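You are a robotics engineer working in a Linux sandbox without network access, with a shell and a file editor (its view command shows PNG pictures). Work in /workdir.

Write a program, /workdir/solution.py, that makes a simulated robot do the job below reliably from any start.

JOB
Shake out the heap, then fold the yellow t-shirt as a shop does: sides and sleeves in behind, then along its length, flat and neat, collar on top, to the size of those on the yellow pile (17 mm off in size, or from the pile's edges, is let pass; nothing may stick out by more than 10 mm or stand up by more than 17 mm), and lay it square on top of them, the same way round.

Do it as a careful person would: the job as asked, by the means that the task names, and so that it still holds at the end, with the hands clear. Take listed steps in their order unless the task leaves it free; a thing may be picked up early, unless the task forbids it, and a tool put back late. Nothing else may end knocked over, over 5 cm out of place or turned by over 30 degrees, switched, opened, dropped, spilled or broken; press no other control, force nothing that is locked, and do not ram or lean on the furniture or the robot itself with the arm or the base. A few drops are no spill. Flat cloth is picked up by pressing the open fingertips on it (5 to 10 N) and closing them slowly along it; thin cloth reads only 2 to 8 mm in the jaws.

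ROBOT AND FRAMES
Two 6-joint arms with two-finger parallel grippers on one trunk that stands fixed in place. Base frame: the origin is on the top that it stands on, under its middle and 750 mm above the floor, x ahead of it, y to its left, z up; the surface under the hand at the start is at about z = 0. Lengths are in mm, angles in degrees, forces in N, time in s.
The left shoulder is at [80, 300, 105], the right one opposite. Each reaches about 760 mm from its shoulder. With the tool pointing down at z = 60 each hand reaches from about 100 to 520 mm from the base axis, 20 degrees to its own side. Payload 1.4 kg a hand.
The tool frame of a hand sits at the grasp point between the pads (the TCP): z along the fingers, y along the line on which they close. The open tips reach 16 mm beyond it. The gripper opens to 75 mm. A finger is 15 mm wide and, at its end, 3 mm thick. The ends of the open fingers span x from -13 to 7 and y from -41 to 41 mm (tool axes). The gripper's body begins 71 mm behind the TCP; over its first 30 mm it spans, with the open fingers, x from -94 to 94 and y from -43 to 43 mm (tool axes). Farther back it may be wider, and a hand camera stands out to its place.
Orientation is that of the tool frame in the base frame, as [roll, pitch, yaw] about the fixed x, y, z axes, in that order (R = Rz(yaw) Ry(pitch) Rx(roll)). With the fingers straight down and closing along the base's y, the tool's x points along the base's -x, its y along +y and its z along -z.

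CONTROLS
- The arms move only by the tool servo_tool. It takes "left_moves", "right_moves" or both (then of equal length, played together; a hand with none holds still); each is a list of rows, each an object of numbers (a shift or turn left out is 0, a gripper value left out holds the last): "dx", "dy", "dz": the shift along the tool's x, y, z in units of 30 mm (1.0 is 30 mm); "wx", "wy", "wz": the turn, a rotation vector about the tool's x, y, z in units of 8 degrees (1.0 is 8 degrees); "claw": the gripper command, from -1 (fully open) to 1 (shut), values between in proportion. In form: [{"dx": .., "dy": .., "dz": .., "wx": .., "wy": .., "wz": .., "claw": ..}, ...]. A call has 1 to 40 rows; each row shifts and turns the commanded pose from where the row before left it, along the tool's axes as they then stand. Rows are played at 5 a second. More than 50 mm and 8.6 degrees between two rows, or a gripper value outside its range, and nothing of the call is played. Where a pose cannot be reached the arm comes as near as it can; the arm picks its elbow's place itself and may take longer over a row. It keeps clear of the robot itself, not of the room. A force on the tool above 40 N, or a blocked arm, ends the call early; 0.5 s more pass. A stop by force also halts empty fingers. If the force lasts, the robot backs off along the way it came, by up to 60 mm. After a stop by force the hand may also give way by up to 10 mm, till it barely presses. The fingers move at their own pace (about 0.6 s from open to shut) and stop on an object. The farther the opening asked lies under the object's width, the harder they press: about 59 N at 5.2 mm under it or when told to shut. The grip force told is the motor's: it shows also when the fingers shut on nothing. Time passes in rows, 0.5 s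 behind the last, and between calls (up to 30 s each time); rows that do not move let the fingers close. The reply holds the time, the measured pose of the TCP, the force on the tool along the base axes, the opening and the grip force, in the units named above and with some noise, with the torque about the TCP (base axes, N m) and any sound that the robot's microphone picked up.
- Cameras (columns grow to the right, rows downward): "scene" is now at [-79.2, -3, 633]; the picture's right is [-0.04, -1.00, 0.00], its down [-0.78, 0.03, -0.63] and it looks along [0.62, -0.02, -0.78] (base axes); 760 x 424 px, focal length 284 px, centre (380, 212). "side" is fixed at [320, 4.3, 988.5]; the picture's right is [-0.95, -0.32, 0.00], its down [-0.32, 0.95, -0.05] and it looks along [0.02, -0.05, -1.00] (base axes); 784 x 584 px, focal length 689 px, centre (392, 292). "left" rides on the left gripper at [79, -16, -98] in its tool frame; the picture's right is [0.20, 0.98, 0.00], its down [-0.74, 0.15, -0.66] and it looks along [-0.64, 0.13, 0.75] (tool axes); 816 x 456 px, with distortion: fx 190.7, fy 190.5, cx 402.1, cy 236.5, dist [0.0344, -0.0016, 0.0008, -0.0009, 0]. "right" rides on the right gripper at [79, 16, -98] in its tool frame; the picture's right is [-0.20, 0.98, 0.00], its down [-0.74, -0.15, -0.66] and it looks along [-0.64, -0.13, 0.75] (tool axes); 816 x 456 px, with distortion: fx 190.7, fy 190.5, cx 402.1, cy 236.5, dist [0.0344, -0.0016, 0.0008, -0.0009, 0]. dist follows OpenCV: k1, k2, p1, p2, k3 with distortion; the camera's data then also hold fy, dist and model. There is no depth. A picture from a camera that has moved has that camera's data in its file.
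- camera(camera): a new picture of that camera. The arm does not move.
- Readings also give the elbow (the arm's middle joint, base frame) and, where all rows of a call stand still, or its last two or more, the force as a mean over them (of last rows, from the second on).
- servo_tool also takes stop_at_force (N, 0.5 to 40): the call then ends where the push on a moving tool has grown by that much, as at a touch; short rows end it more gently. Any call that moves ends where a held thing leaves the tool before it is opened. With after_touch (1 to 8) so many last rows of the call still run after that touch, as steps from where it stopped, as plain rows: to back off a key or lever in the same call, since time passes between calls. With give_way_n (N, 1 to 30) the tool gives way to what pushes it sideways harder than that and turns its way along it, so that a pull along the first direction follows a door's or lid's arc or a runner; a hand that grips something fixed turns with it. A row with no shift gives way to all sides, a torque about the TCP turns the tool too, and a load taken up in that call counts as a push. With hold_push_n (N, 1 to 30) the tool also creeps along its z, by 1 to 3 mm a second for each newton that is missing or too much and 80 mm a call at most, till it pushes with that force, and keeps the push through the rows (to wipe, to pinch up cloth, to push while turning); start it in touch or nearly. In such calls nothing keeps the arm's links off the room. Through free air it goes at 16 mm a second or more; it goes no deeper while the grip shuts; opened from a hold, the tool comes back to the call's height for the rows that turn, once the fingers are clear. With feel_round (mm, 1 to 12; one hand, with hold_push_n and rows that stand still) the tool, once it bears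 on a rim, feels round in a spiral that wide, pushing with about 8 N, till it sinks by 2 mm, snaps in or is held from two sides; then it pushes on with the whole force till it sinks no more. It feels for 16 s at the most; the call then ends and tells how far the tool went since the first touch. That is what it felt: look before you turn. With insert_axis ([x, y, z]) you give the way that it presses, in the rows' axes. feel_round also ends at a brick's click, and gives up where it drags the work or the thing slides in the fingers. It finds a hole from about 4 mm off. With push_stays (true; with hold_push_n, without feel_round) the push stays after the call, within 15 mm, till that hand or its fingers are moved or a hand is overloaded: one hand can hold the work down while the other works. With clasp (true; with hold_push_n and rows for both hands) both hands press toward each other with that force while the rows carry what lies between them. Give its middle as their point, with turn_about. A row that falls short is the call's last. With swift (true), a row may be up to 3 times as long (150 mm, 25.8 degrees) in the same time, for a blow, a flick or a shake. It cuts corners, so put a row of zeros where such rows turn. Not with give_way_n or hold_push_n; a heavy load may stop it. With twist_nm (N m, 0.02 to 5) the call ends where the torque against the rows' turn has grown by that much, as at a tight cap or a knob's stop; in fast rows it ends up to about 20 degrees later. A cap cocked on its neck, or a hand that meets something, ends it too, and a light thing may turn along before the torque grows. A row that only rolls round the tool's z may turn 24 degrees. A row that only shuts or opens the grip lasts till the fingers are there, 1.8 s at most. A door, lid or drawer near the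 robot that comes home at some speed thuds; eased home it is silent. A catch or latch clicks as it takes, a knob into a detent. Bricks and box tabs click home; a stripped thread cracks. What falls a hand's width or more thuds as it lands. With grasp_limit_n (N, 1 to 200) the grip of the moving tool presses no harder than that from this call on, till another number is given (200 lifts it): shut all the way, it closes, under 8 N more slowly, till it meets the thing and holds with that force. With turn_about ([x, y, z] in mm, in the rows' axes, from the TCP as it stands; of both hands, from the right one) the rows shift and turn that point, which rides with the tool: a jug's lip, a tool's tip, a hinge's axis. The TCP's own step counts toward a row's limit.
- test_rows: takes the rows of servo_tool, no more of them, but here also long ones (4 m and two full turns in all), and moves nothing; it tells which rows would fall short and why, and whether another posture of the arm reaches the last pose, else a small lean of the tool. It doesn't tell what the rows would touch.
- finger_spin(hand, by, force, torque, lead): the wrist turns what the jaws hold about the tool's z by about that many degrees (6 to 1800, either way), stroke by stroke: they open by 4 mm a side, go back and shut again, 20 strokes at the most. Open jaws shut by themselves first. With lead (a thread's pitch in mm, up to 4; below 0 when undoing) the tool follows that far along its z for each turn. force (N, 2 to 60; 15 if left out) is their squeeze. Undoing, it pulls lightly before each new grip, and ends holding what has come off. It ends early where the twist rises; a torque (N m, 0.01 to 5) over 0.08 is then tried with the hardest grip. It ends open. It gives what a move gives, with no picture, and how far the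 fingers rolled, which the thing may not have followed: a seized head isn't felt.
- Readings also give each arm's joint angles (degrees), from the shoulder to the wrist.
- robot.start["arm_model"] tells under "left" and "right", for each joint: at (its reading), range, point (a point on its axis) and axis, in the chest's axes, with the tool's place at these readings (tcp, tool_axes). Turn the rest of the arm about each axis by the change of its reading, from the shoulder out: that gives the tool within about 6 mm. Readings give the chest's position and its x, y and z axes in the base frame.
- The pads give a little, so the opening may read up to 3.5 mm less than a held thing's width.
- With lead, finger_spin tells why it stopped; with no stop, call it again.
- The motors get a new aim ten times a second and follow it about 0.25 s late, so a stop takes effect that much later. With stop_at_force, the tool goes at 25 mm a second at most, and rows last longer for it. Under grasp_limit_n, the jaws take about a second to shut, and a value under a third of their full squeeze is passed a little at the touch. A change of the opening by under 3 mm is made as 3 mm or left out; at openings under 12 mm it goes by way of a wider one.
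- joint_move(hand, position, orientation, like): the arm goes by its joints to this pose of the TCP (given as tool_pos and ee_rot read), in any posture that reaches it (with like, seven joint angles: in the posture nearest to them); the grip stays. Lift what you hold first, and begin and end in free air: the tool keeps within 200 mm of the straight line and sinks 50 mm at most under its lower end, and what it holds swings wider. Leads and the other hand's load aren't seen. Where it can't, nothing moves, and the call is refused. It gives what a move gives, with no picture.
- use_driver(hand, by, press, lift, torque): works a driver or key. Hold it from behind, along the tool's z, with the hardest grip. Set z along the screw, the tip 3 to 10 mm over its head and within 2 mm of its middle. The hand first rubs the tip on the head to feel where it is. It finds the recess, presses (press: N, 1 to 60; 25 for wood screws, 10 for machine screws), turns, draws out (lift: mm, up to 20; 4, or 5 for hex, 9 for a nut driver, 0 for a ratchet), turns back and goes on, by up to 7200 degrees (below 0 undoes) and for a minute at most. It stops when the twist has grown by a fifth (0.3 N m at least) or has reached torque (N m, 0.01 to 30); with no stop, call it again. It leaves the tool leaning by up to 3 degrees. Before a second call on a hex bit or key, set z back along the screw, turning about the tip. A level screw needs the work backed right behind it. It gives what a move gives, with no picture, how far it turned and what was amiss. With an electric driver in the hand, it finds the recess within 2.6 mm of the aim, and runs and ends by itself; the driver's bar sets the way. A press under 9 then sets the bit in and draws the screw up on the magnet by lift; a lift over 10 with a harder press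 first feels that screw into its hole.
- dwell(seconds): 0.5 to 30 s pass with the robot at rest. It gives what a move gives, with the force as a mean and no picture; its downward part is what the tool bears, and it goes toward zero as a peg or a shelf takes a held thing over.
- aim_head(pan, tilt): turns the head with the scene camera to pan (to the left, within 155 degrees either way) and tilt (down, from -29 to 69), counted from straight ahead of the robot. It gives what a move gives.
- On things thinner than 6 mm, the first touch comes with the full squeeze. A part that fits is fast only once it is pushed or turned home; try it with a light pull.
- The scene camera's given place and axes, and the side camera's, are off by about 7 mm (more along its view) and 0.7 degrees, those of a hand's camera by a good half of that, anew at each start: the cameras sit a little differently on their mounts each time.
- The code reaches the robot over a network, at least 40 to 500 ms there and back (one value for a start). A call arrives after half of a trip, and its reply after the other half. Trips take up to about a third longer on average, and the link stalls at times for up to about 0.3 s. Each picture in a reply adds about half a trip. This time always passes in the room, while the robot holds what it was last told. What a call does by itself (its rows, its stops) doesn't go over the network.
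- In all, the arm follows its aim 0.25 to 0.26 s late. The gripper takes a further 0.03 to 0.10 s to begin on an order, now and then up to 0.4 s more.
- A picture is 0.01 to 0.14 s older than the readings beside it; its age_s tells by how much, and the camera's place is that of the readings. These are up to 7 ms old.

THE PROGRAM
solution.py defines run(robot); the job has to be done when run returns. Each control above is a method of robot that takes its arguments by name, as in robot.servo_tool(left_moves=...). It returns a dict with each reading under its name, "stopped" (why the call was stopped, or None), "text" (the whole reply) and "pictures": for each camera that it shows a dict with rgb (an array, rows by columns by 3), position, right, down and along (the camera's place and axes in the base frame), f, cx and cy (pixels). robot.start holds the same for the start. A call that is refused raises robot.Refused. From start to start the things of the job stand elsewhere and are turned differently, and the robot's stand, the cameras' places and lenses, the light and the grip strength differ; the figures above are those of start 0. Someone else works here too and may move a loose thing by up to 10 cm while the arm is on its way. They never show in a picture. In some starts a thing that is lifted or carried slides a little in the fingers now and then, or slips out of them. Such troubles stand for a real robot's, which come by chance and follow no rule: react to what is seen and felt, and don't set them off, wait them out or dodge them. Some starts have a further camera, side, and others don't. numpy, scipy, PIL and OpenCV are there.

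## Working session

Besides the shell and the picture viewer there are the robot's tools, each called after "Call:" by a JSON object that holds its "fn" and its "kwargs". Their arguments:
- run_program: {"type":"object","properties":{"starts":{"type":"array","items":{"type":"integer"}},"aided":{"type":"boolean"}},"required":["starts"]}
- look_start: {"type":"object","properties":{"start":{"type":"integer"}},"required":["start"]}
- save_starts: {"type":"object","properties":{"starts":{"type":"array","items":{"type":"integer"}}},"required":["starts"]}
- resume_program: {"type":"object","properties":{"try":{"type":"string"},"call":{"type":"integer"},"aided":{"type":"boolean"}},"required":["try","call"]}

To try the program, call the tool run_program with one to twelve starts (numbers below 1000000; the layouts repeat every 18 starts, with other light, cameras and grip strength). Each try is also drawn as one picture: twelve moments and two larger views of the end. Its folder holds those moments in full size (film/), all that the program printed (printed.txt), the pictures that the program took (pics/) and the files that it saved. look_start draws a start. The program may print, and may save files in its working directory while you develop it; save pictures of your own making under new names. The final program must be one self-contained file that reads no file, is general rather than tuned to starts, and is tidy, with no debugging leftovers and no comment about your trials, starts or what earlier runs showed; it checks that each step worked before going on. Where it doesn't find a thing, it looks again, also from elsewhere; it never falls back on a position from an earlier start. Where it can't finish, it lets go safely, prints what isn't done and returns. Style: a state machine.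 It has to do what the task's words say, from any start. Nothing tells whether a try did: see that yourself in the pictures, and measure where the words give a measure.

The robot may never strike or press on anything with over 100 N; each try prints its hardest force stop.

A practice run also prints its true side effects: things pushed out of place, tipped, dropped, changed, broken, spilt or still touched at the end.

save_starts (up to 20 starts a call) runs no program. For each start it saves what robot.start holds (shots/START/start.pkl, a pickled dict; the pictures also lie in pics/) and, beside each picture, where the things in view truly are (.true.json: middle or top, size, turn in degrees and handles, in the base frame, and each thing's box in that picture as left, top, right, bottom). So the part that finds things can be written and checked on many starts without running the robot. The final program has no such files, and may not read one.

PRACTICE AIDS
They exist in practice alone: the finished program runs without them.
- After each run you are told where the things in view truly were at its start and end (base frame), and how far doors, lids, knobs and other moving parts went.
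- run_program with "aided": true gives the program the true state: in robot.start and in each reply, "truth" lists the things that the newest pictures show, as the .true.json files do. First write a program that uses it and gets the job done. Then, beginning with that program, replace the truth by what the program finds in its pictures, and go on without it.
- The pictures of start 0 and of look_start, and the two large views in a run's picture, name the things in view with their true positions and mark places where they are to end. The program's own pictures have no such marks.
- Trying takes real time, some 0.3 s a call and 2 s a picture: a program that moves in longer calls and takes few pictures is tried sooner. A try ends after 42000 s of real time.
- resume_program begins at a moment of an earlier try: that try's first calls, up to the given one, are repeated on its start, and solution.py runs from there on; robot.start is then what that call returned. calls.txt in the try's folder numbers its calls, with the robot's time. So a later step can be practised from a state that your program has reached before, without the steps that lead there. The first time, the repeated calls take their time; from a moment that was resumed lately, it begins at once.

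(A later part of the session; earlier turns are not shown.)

View /workdir/v/a.png

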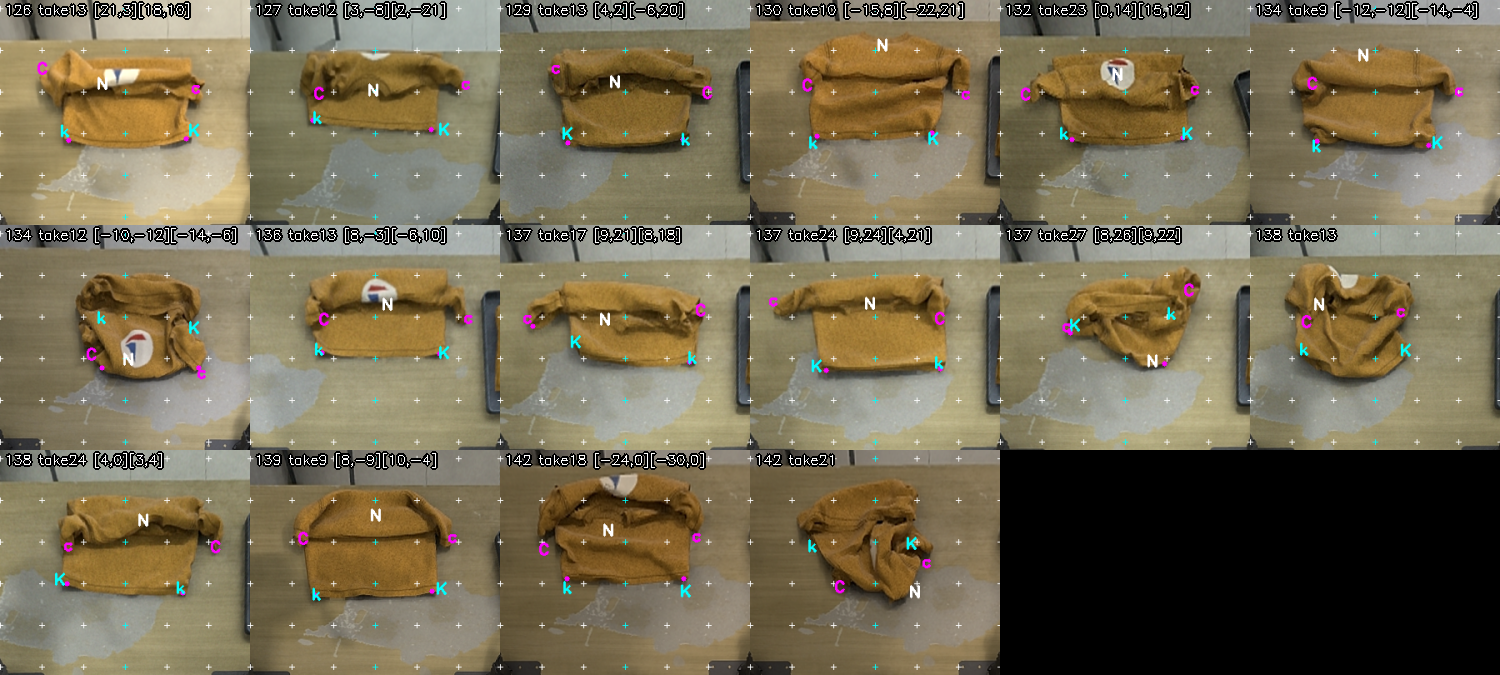

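```bash
cd /workdir; ls; wc -l src/*.py devx.py; cat solution.py; cat src/a_arm.py src/b_motion.py
```

```text
__pycache__
chk.py
cls.py
compl.py
dev.py
devx.py
dry.py
dry2.py
dryx.py
fake.py
fitballs.py
hangs.py
hs.py
kin.py
kintest.py
last.py
lastpics.py
montage.py
ov.py
pics
pics.py
probe.py
pt.py
runs
sheet.py
shots
show.py
sl.sh
slots
solution.py
src
start0
stereo.py
sumlog.py
tops.py
v
vis.py
  136 src/a_arm.py
  245 src/b_motion.py
  255 src/c_vision.py
  286 src/d_skills.py
  372 src/e_job.py
   91 devx.py
 1385 total
exec(open('/workdir/devx.py').read())
@guarded
def run(robot):
    j=Dev(robot); j.limit=440; j.unfold_limit=230; j.max_troubles=3; j.go()
"""Shakes out a heaped t-shirt, folds it as a shop does and lays it on the pile of folded ones."""
import cv2
import numpy as np
from scipy import ndimage, optimize
from scipy.spatial.transform import Rotation

# ------------------------------------------------------------------ geometry

UP = np.array([0.0, 0.0, 1.0])


def unit(v):
    v = np.asarray(v, float)
    return v / np.maximum(np.linalg.norm(v, axis=-1, keepdims=True), 1e-9)


def direction(degrees):
    return np.array([np.cos(np.radians(degrees)), np.sin(np.radians(degrees))])


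def bearing(v):
    return float(np.degrees(np.arctan2(v[1], v[0])))


def wrap(degrees):
    return (degrees + 180.0) % 360.0 - 180.0


def at(xy, z):
    return np.array([xy[0], xy[1], z], float)


def turn2(degrees):
    c, s = direction(degrees)
    return np.array([[c, -s], [s, c]])


def rotation(vectors):
    """Rotation matrices for an array of rotation vectors in degrees."""
    vectors = np.asarray(vectors, float)
    return Rotation.from_rotvec(vectors.reshape(-1, 3), degrees=True).as_matrix().reshape(vectors.shape + (3,))


def rotation_vector(matrices):
    return Rotation.from_matrix(matrices).as_rotvec(degrees=True)


def attitude(heading, lean=0.0, toward=None):
    """A hand's attitude: the swing of its fingertips from straight down (x, y), and its heading.

    The fingers close across the heading, and the hand's camera rides behind it."""
    return np.append(lean * direction(heading if toward is None else toward), heading)


def tool_frame(swing, heading):
    nil = np.zeros_like(swing[..., 0])
    lean = rotation(np.stack([swing[..., 1], -swing[..., 0], nil], -1))
    return lean @ (rotation(np.asarray(heading)[..., None] * UP) * [-1, 1, -1])


def attitude_of(frame):
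    z = frame[:, 2]
    swing = unit(z[:2]) * np.degrees(np.arccos(np.clip(-z[2], -1, 1)))
    return np.append(swing, bearing(-tool_frame(swing, 0.0).T[0] @ frame[:, :2] * [-1, -1]))


# ------------------------------------------------------------------ the arms

HANDS = ("left", "right")
SIDE = {"left": 1.0, "right": -1.0}
OTHER = {"left": "right", "right": "left"}
UPPER_ARM, FOREARM, FOREARM_BEND, WRIST, HAND, HAND_OFFSET = 264.0, 252.2, 13.8, 74.0, 166.3, 44.0
JOINT_RANGE = np.array([[-148, 148], [-88, 118], [2, 175], [-88, 88], [-88, 88], [-118, 118]], float)
TIP = 16.0
# Balls (x, y, z, radius) that cover the gripper and its camera, in the left tool's frame.
HAND_BALLS = np.array([[-4, 0, 8, 10], [-8, 53, -36, 11], [-12, -52, -28, 14], [-82, 46, -57, 11],
                       [-85, -51, -60, 12], [-45, 0, -140, 30], [90, -20, -103, 10], [29, -10, -120, 8]], float)
# Radii of the balls on the wrist, its motor, the forearm's end, the forearm, the elbow and the upper arm.
ARM_RADII = np.array([41, 41, 56, 30, 46, 62, 43, 43], float)
BALL_RADII = np.concatenate([HAND_BALLS[:, 3], ARM_RADII])


def shoulder(hand):
    return np.array([60.0, 300.0 * SIDE[hand], 105.0])


def solve_arm(hand, pos, rot):
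    """For arrays of tool poses: the room left to the joint limits, and the balls that cover the arm."""
    x, z = rot[..., 0], rot[..., 2]
    base = shoulder(hand)
    wrist = pos - HAND * z - HAND_OFFSET * x
    w = wrist - base
    out = unit(w * [1, 1, 0])
    across = np.stack([-out[..., 1], out[..., 0], out[..., 2]], -1)
    pitch = np.arctan2((z * out).sum(-1), z[..., 2])
    pitch = np.where(pitch < -np.pi / 2, pitch + 2 * np.pi, pitch)
    sin, cos = np.sin(pitch)[..., None], np.cos(pitch)[..., None]
    r = (w * out).sum(-1) - 20.0 - WRIST * sin[..., 0]
    h = w[..., 2] - WRIST * cos[..., 0]
    span = np.hypot(r, h)
    bend = np.arccos(np.clip((span ** 2 - UPPER_ARM ** 2 - FOREARM ** 2) / (2 * UPPER_ARM * FOREARM), -1, 1))
    lift = np.arctan2(r, h) - np.arctan2(FOREARM * np.sin(bend), UPPER_ARM + FOREARM * np.cos(bend))
    unrolled = cos * out - sin * UP
    roll = np.arctan2((np.cross(unrolled, x) * z).sum(-1), (unrolled * x).sum(-1))
    joints = np.degrees(np.stack([np.arctan2(out[..., 1], out[..., 0]), lift, bend, pitch - lift - bend,
                                  np.arcsin(np.clip((z * across).sum(-1), -1, 1)), roll], -1))
    joints += [0, 0, FOREARM_BEND, -FOREARM_BEND, 0, 0]
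    slack = np.minimum(joints - JOINT_RANGE[:, 0], JOINT_RANGE[:, 1] - joints).min(-1)
    slack = np.minimum(slack, (UPPER_ARM + FOREARM - span) / 2)
    root = base + 20.0 * out
    elbow = root + UPPER_ARM * (np.sin(lift)[..., None] * out + np.cos(lift)[..., None] * UP)
    knuckle = wrist - WRIST * (sin * out + cos * UP)
    local = HAND_BALLS[:, :3] * [1, SIDE[hand], 1]
    on_hand = pos[..., None, :] + local @ np.swapaxes(rot, -1, -2)
    on_arm = np.stack([wrist, wrist - 62 * unrolled, knuckle, (2 * knuckle + elbow) / 3, (knuckle + 2 * elbow) / 3,
                       elbow, (2 * elbow + root) / 3, (elbow + 2 * root) / 3], -2)
    return slack, np.concatenate([on_hand, on_arm], -2)


def body_gap(hand, balls):
    """Distance of an arm from the head's post, the arms' bases and plates, and its own upper arm."""
    n = len(HAND_BALLS)
    x, y, z = balls[..., 0], balls[..., 1], balls[..., 2]
    post = np.minimum(np.hypot(x + 0.3 * z, y) - 34, np.sqrt(x * x + y * y + np.maximum(z - 71, 0) ** 2) - 48)
    ahead, above = (x - 60) ** 2, np.maximum(z - 95, 0) ** 2
    plates = np.sqrt(ahead + np.maximum(abs(abs(y) - 300) - 87, 0) ** 2 + z * z) - 68
    other = np.sqrt(ahead + (y + 300 * SIDE[hand]) ** 2 + above) - 73
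    own = np.sqrt(ahead + (y - 300 * SIDE[hand]) ** 2 + above) - 73
    gap = (np.minimum(post, other) - BALL_RADII).min(-1)
    gap = np.minimum(gap, (np.minimum(own, plates) - BALL_RADII)[..., :n + 3].min(-1))
    return np.minimum(gap, ball_gap(balls[..., :n, :], balls[..., -3:, :], BALL_RADII[:n], BALL_RADII[-3:]))


def ball_gap(a, b, radii_a=BALL_RADII, radii_b=BALL_RADII):
    square = (a * a).sum(-1)[..., :, None] + (b * b).sum(-1)[..., None, :] - 2 * a @ np.swapaxes(b, -1, -2)
    return (np.sqrt(np.maximum(square, 0)) - radii_a[:, None] - radii_b).min((-1, -2))


# ------------------------------------------------------------------ moving

OPEN_GAP = 75.0
EXTRA_LEAN = np.arange(-30.0, 116.0, 5.0)
EXTRA_TWIST = np.arange(-48.0, 49.0, 8.0)
SLACK_WANTED, GAP_WANTED = 7.0, 18.0
DETOURS = ((130.0, 20.0), (200.0, 60.0), (60.0, 110.0))


class Trouble(Exception):
    """A step did not work; the state machine looks afresh."""


class Goal:
    """Where a hand is to be at the end of a leg. What is None stays; a firm attitude is not to be bent."""

    def __init__(self, pos=None, att=None, gap=None, firm=False, by=(0.0, 0.0, 0.0)):
        self.pos, self.att, self.gap, self.firm, self.by = pos, att, gap, firm, by

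    def pose_from(self, pos, att):
        return (pos if self.pos is None else self.pos) + self.by, att if self.att is None else self.att


class Leg:
    """A straight piece of a move, for one or both hands, at so many mm a row. A free leg may take a detour."""

    def __init__(self, goals, pace=46.0, rows=1, free=False):
        self.goals, self.pace, self.rows, self.free = goals, pace, rows, free


def radial(hand, pos):
    return unit(np.asarray(pos)[..., :2] - shoulder(hand)[:2])


def rows_needed(track, pace):
    """For each step of a track, the share of a row that its shift or its turn takes."""
    frames = tool_frame(track[:, 3:5], track[:, 5])
    turns = np.linalg.norm(rotation_vector(np.swapaxes(frames[:-1], 1, 2) @ frames[1:]), axis=1)
    return np.maximum(np.linalg.norm(np.diff(track[:, :3], axis=0), axis=1) / pace, turns / 8.3)


class Arms:
    """Plans and plays moves in the base frame, and keeps track of the commanded poses."""

    def __init__(self, robot):
        self.robot = robot
        self.reading = robot.start
        self.pos, self.att = {}, {}
        self.gap = {hand: OPEN_GAP if self.opening(hand) > 20 else 0.0 for hand in HANDS}
        self.walls = []
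        for hand in HANDS:
            self.adopt_reading(hand)

    def tcp(self, hand):
        return np.array(self.reading[hand + "_tool_pos"], float)

    def frame(self, hand):
        return Rotation.from_euler("xyz", self.reading[hand + "_ee_rot"], degrees=True).as_matrix()

    def opening(self, hand):
        return self.reading[hand + "_finger_gap"]

    def balls(self, hand):
        return solve_arm(hand, self.tcp(hand), self.frame(hand))[1]

    def adopt_reading(self, hand):
        self.pos[hand], self.att[hand] = self.tcp(hand), attitude_of(self.frame(hand))

    def strain(self, hand, pos, frame, other=None):
        """How far poses fall short of the wanted room to the joint limits, the robot and the room; 0 is fine."""
        slack, balls = solve_arm(hand, pos, frame)
        gap = body_gap(hand, balls)
        if other is not None:
            gap = np.minimum(gap, ball_gap(balls, other))
        gap = np.minimum(gap, (balls[..., 3:, 2] - BALL_RADII[3:]).min(-1))
        for normal, offset in self.walls:
            gap = np.minimum(gap, (offset - balls[..., :2] @ normal - BALL_RADII).min(-1))
        return np.maximum(np.maximum((SLACK_WANTED - slack) / SLACK_WANTED, (GAP_WANTED - gap) / GAP_WANTED), 0)

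    def leaned_clear(self, hand, pos, att, way):
        """The attitude with the least lean added in a direction that leaves the arm clear."""
        leans = np.arange(0, 120, 2.5)
        swings = att[:2] + leans[:, None] * way
        strain = self.strain(hand, pos, tool_frame(swings, np.full(len(leans), att[2])))
        return np.append(swings[np.argmin(strain + 2e-3 * leans)], att[2])

    def goal(self, hand, pos):
        """A goal at which the hand leans away from its shoulder, the more the higher it is."""
        return Goal(pos, attitude(bearing(radial(hand, pos)), max(0.21 * (pos[2] - 105), 10.0)))

    def stance(self, wishes, play=45.0):
        """For hands that are to pinch at (place, heading): the nearest clear attitudes with level fingertips."""
        turns, leans = (a.ravel() for a in np.meshgrid(np.linspace(-play, play, 19), np.arange(-10.0, 51.0, 5.0)))
        options = []
        for hand, (xy, heading) in wishes.items():
            atts = np.array([attitude(heading + turn, lean) for turn, lean in zip(turns, leans)])
            frames = tool_frame(atts[:, :2], atts[:, 2])
            strain = np.max([self.strain(hand, at(xy, z), frames) for z in (TIP, 55.0)], 0)
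            cost = 12 * strain + 12 * strain ** 2 + (turns / 30) ** 2 + (leans / 30) ** 2
            best = np.argsort(cost)[:70]
            options.append((atts[best], cost[best], solve_arm(hand, at(xy, TIP), frames[best])[1]))
        if len(options) == 1:
            return dict(zip(wishes, options[0][0]))
        (atts, cost, balls), (other_atts, other_cost, other_balls) = options
        crowding = np.maximum(1.4 - ball_gap(balls[:, None], other_balls) / GAP_WANTED, 0)
        total = cost[:, None] + other_cost + 12 * crowding + 12 * crowding ** 2
        first, second = np.unravel_index(total.argmin(), total.shape)
        return dict(zip(wishes, (atts[first], other_atts[second])))

    def sample(self, legs, start):
        """Cuts legs into short steps: for each hand the positions, the attitudes wished and their firmness."""
        hands = [hand for hand in HANDS if any(hand in leg.goals for leg in legs)]
        track = {hand: [np.concatenate([*start[hand], [1.0]])] for hand in hands}
        ends = []
        for leg in legs:
            last, new = {hand: track[hand][-1] for hand in hands}, {}
            for hand in hands:
                goal = leg.goals.get(hand, Goal(firm=last[hand][6] > 0))
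                new[hand] = np.concatenate([*goal.pose_from(last[hand][:3], last[hand][3:6]), [float(goal.firm)]])
                if not goal.firm:
                    new[hand][3:6] = self.leaned_clear(hand, new[hand][:3], new[hand][3:6], radial(hand, new[hand]))
                was, now = (bearing(radial(hand, row[:3])) for row in (last[hand], new[hand]))
                new[hand][5] = last[hand][5] + wrap(now - was) + wrap(new[hand][5] - now) - wrap(last[hand][5] - was)
            steps = int(max(max(np.linalg.norm(new[hand][:3] - last[hand][:3]) / 14,
                                np.linalg.norm(new[hand][3:6] - last[hand][3:6]) / 7) for hand in hands)) + 1
            for hand in hands:
                rows = np.linspace(last[hand], new[hand], steps + 1)[1:]
                rows[:-1, 6] = min(last[hand][6], new[hand][6]) if len(ends) else 0.0
                track[hand].extend(rows)
            ends.append(len(track[hands[0]]) - 1)
        return {hand: np.array(rows) for hand, rows in track.items()}, ends

    def ease(self, hand, track, other):
        """Leans and twists the hand along a track, as little as will keep the arm clear."""
        pos, att = track[:, :3], track[:, 3:6]
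        if self.strain(hand, pos, tool_frame(att[:, :2], att[:, 2]), other)[1:].max() == 0:
            return att
        out = radial(hand, pos)
        swing = att[:, None, None, :2] + EXTRA_LEAN[:, None, None] * out[:, None, None, :]
        frames = tool_frame(swing, att[:, None, None, 2] + EXTRA_TWIST).astype(np.float32)
        strain = self.strain(hand, pos[:, None, None, :], frames, None if other is None else other[:, None, None])
        bent = (EXTRA_LEAN[:, None] / 40) ** 2 + (EXTRA_TWIST / 25) ** 2
        cost = 40 * strain + 60 * strain ** 2 + bent * (1 + 3000 * track[:, 6, None, None])
        total, moves = cost[0] + 1e6 * bent, []
        shifts = [(i, j) for i in (0, -1, 1) for j in (0, -1, 1)]
        for step_cost in cost[1:]:
            padded = np.pad(total, 1, constant_values=1e12)
            options = np.stack([padded[1 + i:1 + i + bent.shape[0], 1 + j:1 + j + bent.shape[1]]
                                + 0.3 * (abs(i) + abs(j)) for i, j in shifts])
            moves.append(options.argmin(0))
            total = options.min(0) + step_cost
        cells = [np.array(np.unravel_index(total.argmin(), total.shape))]
        for move in moves[::-1]:
            cells.append(cells[-1] + shifts[move[tuple(cells[-1])]])
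        cells = np.array(cells[::-1])
        extra = np.stack([EXTRA_LEAN[cells[:, 0]], EXTRA_TWIST[cells[:, 1]]], -1)
        loose = np.flatnonzero(track[:-1, 6] == 0)
        extra[loose] = (extra[loose - 1] + 2 * extra[loose] + extra[loose + 1]) / 4
        return att + np.column_stack([extra[:, :1] * out, extra[:, 1]])

    def plan(self, legs, start=None):
        """Returns the tracks of the hands that move, the steps at which the legs end, and the worst strain."""
        start = start or {hand: (self.pos[hand], self.att[hand]) for hand in HANDS}
        tracks, ends = self.sample(legs, start)

        def arm_along(hand):
            if hand not in tracks:
                pos, att = start[hand]
                return np.repeat(solve_arm(hand, pos, tool_frame(att[:2], att[2]))[1][None], ends[-1] + 1, 0)
            track = tracks[hand]
            return solve_arm(hand, track[:, :3], tool_frame(track[:, 3:5], track[:, 5]))[1]

        for order, hand in enumerate(tracks):
            other = None if order == 0 and len(tracks) == 2 else arm_along(OTHER[hand])
            tracks[hand][:, 3:6] = self.ease(hand, tracks[hand], other)
        worst = 0.0
        for hand, track in tracks.items():
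            strain = self.strain(hand, track[:, :3], tool_frame(track[:, 3:5], track[:, 5]), arm_along(OTHER[hand]))
            worst = max(worst, float(np.where(strain > strain[0], strain, np.minimum(strain, 0.9))[1:].max()))
        return tracks, ends, worst

    def with_detours(self, legs, ahead, above):
        """The legs with a waypoint put into each free one, ahead of and above its end that is nearer the arm's base."""
        places, result = {hand: (self.pos[hand], self.att[hand]) for hand in HANDS}, []
        for leg in legs:
            ends = {hand: goal.pose_from(*places[hand]) for hand, goal in leg.goals.items()}
            if leg.free:
                nearer = {hand: min(places[hand], end, key=lambda pose: np.linalg.norm(pose[0] - shoulder(hand)))
                          for hand, end in ends.items()}
                result.append(Leg({hand: Goal(pos + [ahead, 0, above], att) for hand, (pos, att) in nearer.items()}))
            result.append(leg)
            places.update(ends)
        return result

    def move(self, legs, **options):
        tracks, ends, strain = self.plan(legs)
        direct = legs
        for detour in DETOURS if any(leg.free for leg in legs) else ():
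            if strain > 0.6:
                longer = self.with_detours(direct, *detour)
                plan = self.plan(longer)
                if plan[2] < strain:
                    legs, (tracks, ends, strain) = longer, plan
        if strain > 1.3:
            raise Trouble("no clear way for the arm")
        rows = {hand: [] for hand in tracks}
        first = 0
        for leg, last in zip(legs, ends):
            effort = np.max([rows_needed(track[first:last + 1], leg.pace) for track in tracks.values()], 0)
            clock = np.concatenate([[0], np.cumsum(effort + 1e-6)])
            count = max(leg.rows, int(np.ceil(clock[-1] - 1e-3)))
            for hand, track in tracks.items():
                goal = leg.goals.get(hand, Goal())
                gaps = np.linspace(self.gap[hand], self.gap[hand] if goal.gap is None else goal.gap, count + 1)[1:]
                for moment, gap in zip(np.linspace(0, clock[-1], count + 1)[1:], gaps):
                    pose = np.array([np.interp(moment, clock, track[first:last + 1, k]) for k in range(6)])
                    rows[hand].append(self.row_to(hand, pose[:3], pose[3:], gap))
            first = last
        self.play(rows, **options)

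    def row_to(self, hand, pos, att, gap):
        frame = tool_frame(self.att[hand][:2], self.att[hand][2])
        shift = frame.T @ (pos - self.pos[hand]) / 30.0
        turn = rotation_vector(frame.T @ tool_frame(att[:2], att[2])) / 8.0
        self.pos[hand], self.att[hand], self.gap[hand] = pos, att, gap
        values = [*shift, *turn, 1.0 - 2.0 * gap / OPEN_GAP]
        return {key: float(value) for key, value in zip(("dx", "dy", "dz", "wx", "wy", "wz", "claw"), values)}

    def play(self, rows, **options):
        count = len(next(iter(rows.values())))
        for first in range(0, count, 40):
            moves = {hand + "_moves": part[first:first + 40] for hand, part in rows.items()}
            self.reading = self.robot.servo_tool(**moves, **options)
            if self.reading["stopped"]:
                break
        pressing = {hand: self.pos[hand][2] < self.tcp(hand)[2] and self.pos[hand][2] < 70 for hand in rows}
        astray = [hand for hand in rows
                  if np.linalg.norm(self.tcp(hand) - self.pos[hand]) > (45 if pressing[hand] else 28)]
        if self.reading["stopped"] or astray:
            for hand in rows:
                self.adopt_reading(hand)
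                self.gap[hand] = self.opening(hand) if self.opening(hand) > 18 else 0.0
            raise Trouble("a move ended short of its goal")
```

```bash
cd /workdir; cat src/c_vision.py
```

```text
# ------------------------------------------------------------------ seeing

PILE_TOP, RIM_TOP, TRAY_MARGIN = 46.0, 22.0, 25.0


class Frame:
    """A place on the table with a heading: u runs along the heading, v to its left."""

    def __init__(self, origin, heading=0.0):
        self.origin, self.heading = np.array(origin[:2], float), float(heading)

    def place(self, uv):
        return self.origin + np.asarray(uv, float) @ turn2(self.heading).T

    def local(self, xy):
        return (np.asarray(xy, float)[..., :2] - self.origin) @ turn2(self.heading)

    def point(self, u, v, z):
        return at(self.place([u, v]), z)

    def moved(self, u, v, turn=0.0):
        return Frame(self.place([u, v]), self.heading + turn)

    def box(self, half_length, half_width):
        return self.place(np.array([[1, 1], [1, -1], [-1, -1], [-1, 1]]) * [half_length, half_width])


def raster(first, second, step):
    return np.stack(np.meshgrid(np.arange(*first, step), np.arange(*second, step), indexing="ij"), -1)


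def raised(xy, z):
    return np.concatenate([xy, np.broadcast_to(z, xy.shape[:-1])[..., None]], -1)


def pieces(mask, least=1):
    """The connected pieces of a mask, the largest first."""
    labels, _ = ndimage.label(mask)
    sizes = np.bincount(labels.ravel())[1:]
    return [labels == k + 1 for k in np.argsort(-sizes)[:8] if sizes[k] >= least]


class View:
    """A picture, sorted by colour into yellow cloth (with its print), wood and dark things."""

    def __init__(self, picture):
        self.picture = picture
        self.position = np.array(picture["position"], float)
        self.axes = np.array([picture["right"], picture["down"], picture["along"]], float)
        rgb = cv2.GaussianBlur(picture["rgb"][..., :3].astype(np.float32), (0, 0), 0.7) + 6
        warmth, redness = np.log(rgb[..., 0] / rgb[..., 2]), np.log(rgb[..., 0] / rgb[..., 1])
        self.light = rgb.mean(-1)
        vivid = warmth[warmth > 0.85]
        level = np.clip(np.median(vivid) - 0.33, 0.6, 0.9) if vivid.size > 300 else 0.72
        yellow = ndimage.binary_opening((warmth > level) & (redness < 0.6 * warmth), np.ones((2, 2)))
        self.wood = (warmth > level - 0.55) & (warmth < level - 0.1) & (redness < 0.3 * warmth + 0.04)
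        if yellow.any():
            sheen = (warmth > level - 0.24) & (redness > np.median(redness[yellow]) - 0.09) & (redness < 0.6 * warmth)
            yellow = ndimage.binary_dilation(yellow, iterations=4, mask=sheen)
        self.dark = (warmth < level - 0.45) & (self.light < 0.8 * np.median(self.light[self.wood | yellow]))
        self.ink = ((warmth < level - 1.15) | (redness > np.maximum(0.6, 0.75 * warmth))) & (self.light > 20)
        holes, _ = ndimage.label(ndimage.binary_fill_holes(yellow) & ~yellow)
        self.print = np.isin(holes, np.setdiff1d(holes[self.ink], 0))
        self.cloth = yellow | self.print

    def pixels(self, points):
        p = self.picture
        x, y, z = np.moveaxis((points - self.position) @ self.axes.T, -1, 0)
        x, y = x / np.maximum(z, 1e-3), y / np.maximum(z, 1e-3)
        k1, k2, p1, p2, k3 = p["dist"] if p.get("dist") is not None else np.zeros(5)
        r2 = np.minimum(x * x + y * y, 9.0)
        scale = 1 + r2 * (k1 + r2 * (k2 + r2 * k3))
        u = p["cx"] + p["f"] * (x * scale + 2 * p1 * x * y + p2 * (r2 + 2 * x * x))
        v = p["cy"] + (p.get("fy") or p["f"]) * (y * scale + p1 * (r2 + 2 * y * y) + 2 * p2 * x * y)
        return np.where((z > 1)[..., None], np.clip(np.stack([u, v], -1) - 0.5, -9e3, 9e3), -9e3).astype(np.float32)

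    def sample(self, image, points):
        pixels = self.pixels(points).reshape(len(points), -1, 2)
        return cv2.remap(image.astype(np.float32), pixels, None, cv2.INTER_LINEAR).reshape(points.shape[:-1])

    def shows(self, mask, points):
        return self.sample(mask, points) > 0.5

    def covers(self, points):
        return self.shows(np.ones_like(self.light), points)

    def ignore(self, points):
        """Takes no cloth from the part of the picture that these points span."""
        if ((points - self.position) @ self.axes[2]).min() > 20:
            spanned = np.zeros(self.light.shape, np.uint8)
            cv2.fillConvexPoly(spanned, cv2.convexHull(np.round(self.pixels(points)).astype(np.int32)), 1)
            self.cloth, self.print = self.cloth & (spanned == 0), self.print & (spanned == 0)


class Shape:
    """A silhouette as a mask on a raster, with ways to measure its outline."""

    def __init__(self, mask, grid, marked=None):
        self.mask, self.grid = mask, grid
        self.step = grid[1, 0, 0] - grid[0, 0, 0]
        self.points = grid[mask]
        self.area = len(self.points) * self.step ** 2
        self.marks = grid[mask & marked] if marked is not None else grid[:0, 0]
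        self.print_area = len(self.marks) * self.step ** 2

    def extent(self, axis):
        return self.points[:, axis].min(), self.points[:, axis].max()

    def tip(self, way, depth=4.0):
        """The point that lies farthest in a direction."""
        along = self.points @ unit(way)
        outer = self.points[along > along.max() - depth]
        middle = outer[np.argmin(np.linalg.norm(outer - np.median(outer, 0), axis=1))]
        return middle + (along.max() - middle @ unit(way)) * unit(way)

    def core(self):
        """The middle of the part that lies deepest inside."""
        depth = ndimage.distance_transform_edt(np.pad(self.mask, 1))[1:-1, 1:-1]
        return self.grid[pieces(depth > 0.6 * depth.max())[0]].mean(0)

    def inward(self, point, reach=45.0):
        """The direction from a point of the outline into the cloth near it."""
        return unit(self.points[np.linalg.norm(self.points - point, axis=1) < reach].mean(0) - point)

    def border(self, axis, sign, low, high):
        """The outermost points along an axis, for the stretch of the other axis from low to high."""
        mask, grid = (self.mask, self.grid) if axis == 1 else (self.mask.T, self.grid.swapaxes(0, 1))
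        mask, grid = (mask[:, ::-1], grid[:, ::-1]) if sign > 0 else (mask, grid)
        lines = np.flatnonzero(mask.any(1) & (grid[:, 0, 1 - axis] >= low) & (grid[:, 0, 1 - axis] <= high))
        if len(lines) < 3:
            raise Trouble("an edge is not where it was expected")
        return grid[lines, mask[lines].argmax(1)] + sign * self.step / 2 * np.eye(2)[axis]

    def edge(self, axis, sign, low, high):
        """A straight edge: its place at the middle of the stretch, and its slope."""
        points = self.border(axis, sign, low, high)
        along, across = points[:, 1 - axis] - (low + high) / 2, points[:, axis]
        half = len(points) // 2
        slope = np.median((across[-half:] - across[:half]) / (along[-half:] - along[:half]))
        return float(np.median(across - slope * along)), float(slope)


class Drape(Shape):
    """The silhouette of cloth that hangs from a height, as v and z, and the straight line that its lower edge follows."""

    def __init__(self, mask, grid, marked, top):
        super().__init__(mask, grid, marked)
        self.top = top

        def band(tilt, low, high):
            v, z = ((self.points - [0, top]) @ turn2(tilt)).T
            bottom = np.percentile(z, 0.3)
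            return v[(z >= bottom + low) & (z < bottom + high)], -bottom

        self.tilt = max(np.arange(-40.0, 41.0, 2.0), key=lambda tilt: len(band(tilt, 0, 32)[0]))
        edge, self.depth = band(self.tilt, 0, 32)
        self.breadth = 6.0 * len(np.unique(np.round(edge / 6)))
        self.middle = (edge.min() + edge.max()) / 2
        self.overhang = np.ptp(band(self.tilt, 0, 110)[0]) - self.breadth

    def depths(self):
        """How far down the cloth reaches, at some places near its middle."""
        return np.array([self.top - self.points[abs(self.points[:, 0] - v) < 8, 1].min(initial=self.top)
                         for v in np.arange(-100, 101, 40)])

    def print_depth(self):
        """How far down the print hangs, or None where it does not show."""
        return self.top - self.marks[:, 1].mean() if self.print_area > 2000 else None


def lying(view, frame, u_range, v_range, heights=(4.0,), step=2.0):
    """The largest piece of cloth in a part of a frame; of a thick thing, what shows at all the heights."""
    grid = raster(u_range, v_range, step)
    mask = np.all([view.shows(view.cloth, raised(frame.place(grid), z)) for z in heights], 0)
    found = pieces(mask, 3000 / step ** 2)
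    if not found:
        raise Trouble("no cloth is seen on the table")
    return Shape(found[0], grid, view.shows(view.print, raised(frame.place(grid), max(heights))))


def hanging(view, frame, v_range, top):
    """The cloth that hangs in the upright plane u = 0 of a frame, as v and height."""
    grid = raster(v_range, (-40.0, top), 3.0)
    points = raised(frame.place(grid[..., :1] * [0, 1]), grid[..., 1])
    found = [piece for piece in pieces(view.shows(view.cloth, points), 400) if grid[piece][:, 1].max() > top - 90]
    if not found:
        raise Trouble("no cloth hangs from the hand")
    return Drape(found[0], grid, view.shows(view.print, points), top)


def table_edges(views):
    """The four edges of the table top, each as its outward normal and its distance from the origin."""
    grid = raster((-900.0, 900.0), (-900.0, 900.0), 6.0)
    radius, floor = np.linalg.norm(grid, axis=-1), raised(grid, 0.0)
    seen = np.any([view.covers(floor) for view in views], 0) & (radius < 900)
    wood = ndimage.binary_opening(np.any([view.shows(view.wood, floor) for view in views], 0) & seen, np.ones((5, 5)))
    top = np.any([piece & (radius[piece].min() < 480) for piece in pieces(wood, 300)] + [radius < 20], 0)
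    rim = top & ~ndimage.binary_erosion(top) & ndimage.binary_erosion(seen, iterations=3)
    if rim.sum() < 100:
        raise Trouble("the table top is not seen")

    def edge_along(heading):
        inner, outer = np.percentile(grid[top][::5] @ direction(heading), [93, 100])
        counts, bins = np.histogram(grid[rim] @ direction(heading), np.arange(inner, outer + 16, 4))
        counts = np.convolve(counts, [1, 1, 1], "same")
        return counts.max(), bins[counts.argmax()] + 5 if counts.max() > 25 else outer

    heading = max(np.arange(-60.0, 30.0), key=lambda angle: sum(edge_along(angle + 90 * k)[0] ** 2 for k in range(4)))
    return [(direction(heading + 90 * k), float(edge_along(heading + 90 * k)[1])) for k in range(4)]


class Folded:
    """A folded shirt: its frame (at its middle, heading from the collar to the fold), length and width."""

    def __init__(self, view, frame, heights):
        for _ in range(3):
            shape = lying(view, frame, (-170, 170), (-150, 150), heights, 1.5)
            (near, far), (right, left) = shape.extent(0), shape.extent(1)
            middle = (left + right) / 2
            sides = [shape.edge(1, sign, 0.7 * near + 0.3 * far, 0.1 * near + 0.9 * far) for sign in (1, -1)]
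            fold = shape.edge(0, 1, middle - 0.33 * (left - right), middle + 0.33 * (left - right))
            self.length, self.width = fold[0] - near, sides[0][0] - sides[1][0]
            turn = np.degrees(np.arctan((sides[0][1] + sides[1][1]) / 2))
            frame = frame.moved((fold[0] + near) / 2, (sides[0][0] + sides[1][0]) / 2, turn)
        self.frame, self.shape = frame, shape


class Spread:
    """A shirt that lies with its hem toward the robot: its frame (at the hem's middle), length and half width."""

    def __init__(self, view, frame, height=4.0):
        for _ in range(3):
            shape = lying(view, frame, (-70, 520), (-290, 290), (height,))
            hem = shape.edge(0, -1, -55, 55)[0]
            (left, left_slope), (right, right_slope) = (shape.edge(1, sign, hem + 40, hem + 220) for sign in (1, -1))
            self.length, self.half = shape.extent(0)[1] - hem, (left - right) / 2
            turn = np.degrees(np.arctan((left_slope + right_slope) / 2))
            frame = frame.moved(hem + 130, (left + right) / 2, turn).moved(-130, 0)
        self.frame, self.shape = frame, lying(view, frame, (-70, 520), (-290, 290), (height,))


def pile_guess(view):
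    """The rough frame of the yellow pile: the piece of cloth with a print on it and a dark tray round it."""
    grid = raster((0.0, 760.0), (-760.0, 760.0), 4.0)
    cloth = view.shows(view.cloth, raised(grid, PILE_TOP - 4)) & view.shows(view.cloth, raised(grid, RIM_TOP))
    dark, marked = view.shows(view.dark, raised(grid, RIM_TOP)), view.shows(view.print, raised(grid, PILE_TOP))
    for piece in pieces(cloth, 25000 / 16):
        away = ndimage.distance_transform_edt(~piece) * 4
        if dark[(away > 6) & (away < 18)].mean() > 0.3 and (piece & marked).sum() > 80:
            middle, _, angle = cv2.minAreaRect(grid[piece].astype(np.float32))
            fold_way = bearing(grid[piece & marked].mean(0) - middle)
            return Frame(middle, fold_way + wrap(4 * (angle - fold_way)) / 4)
    return None
```

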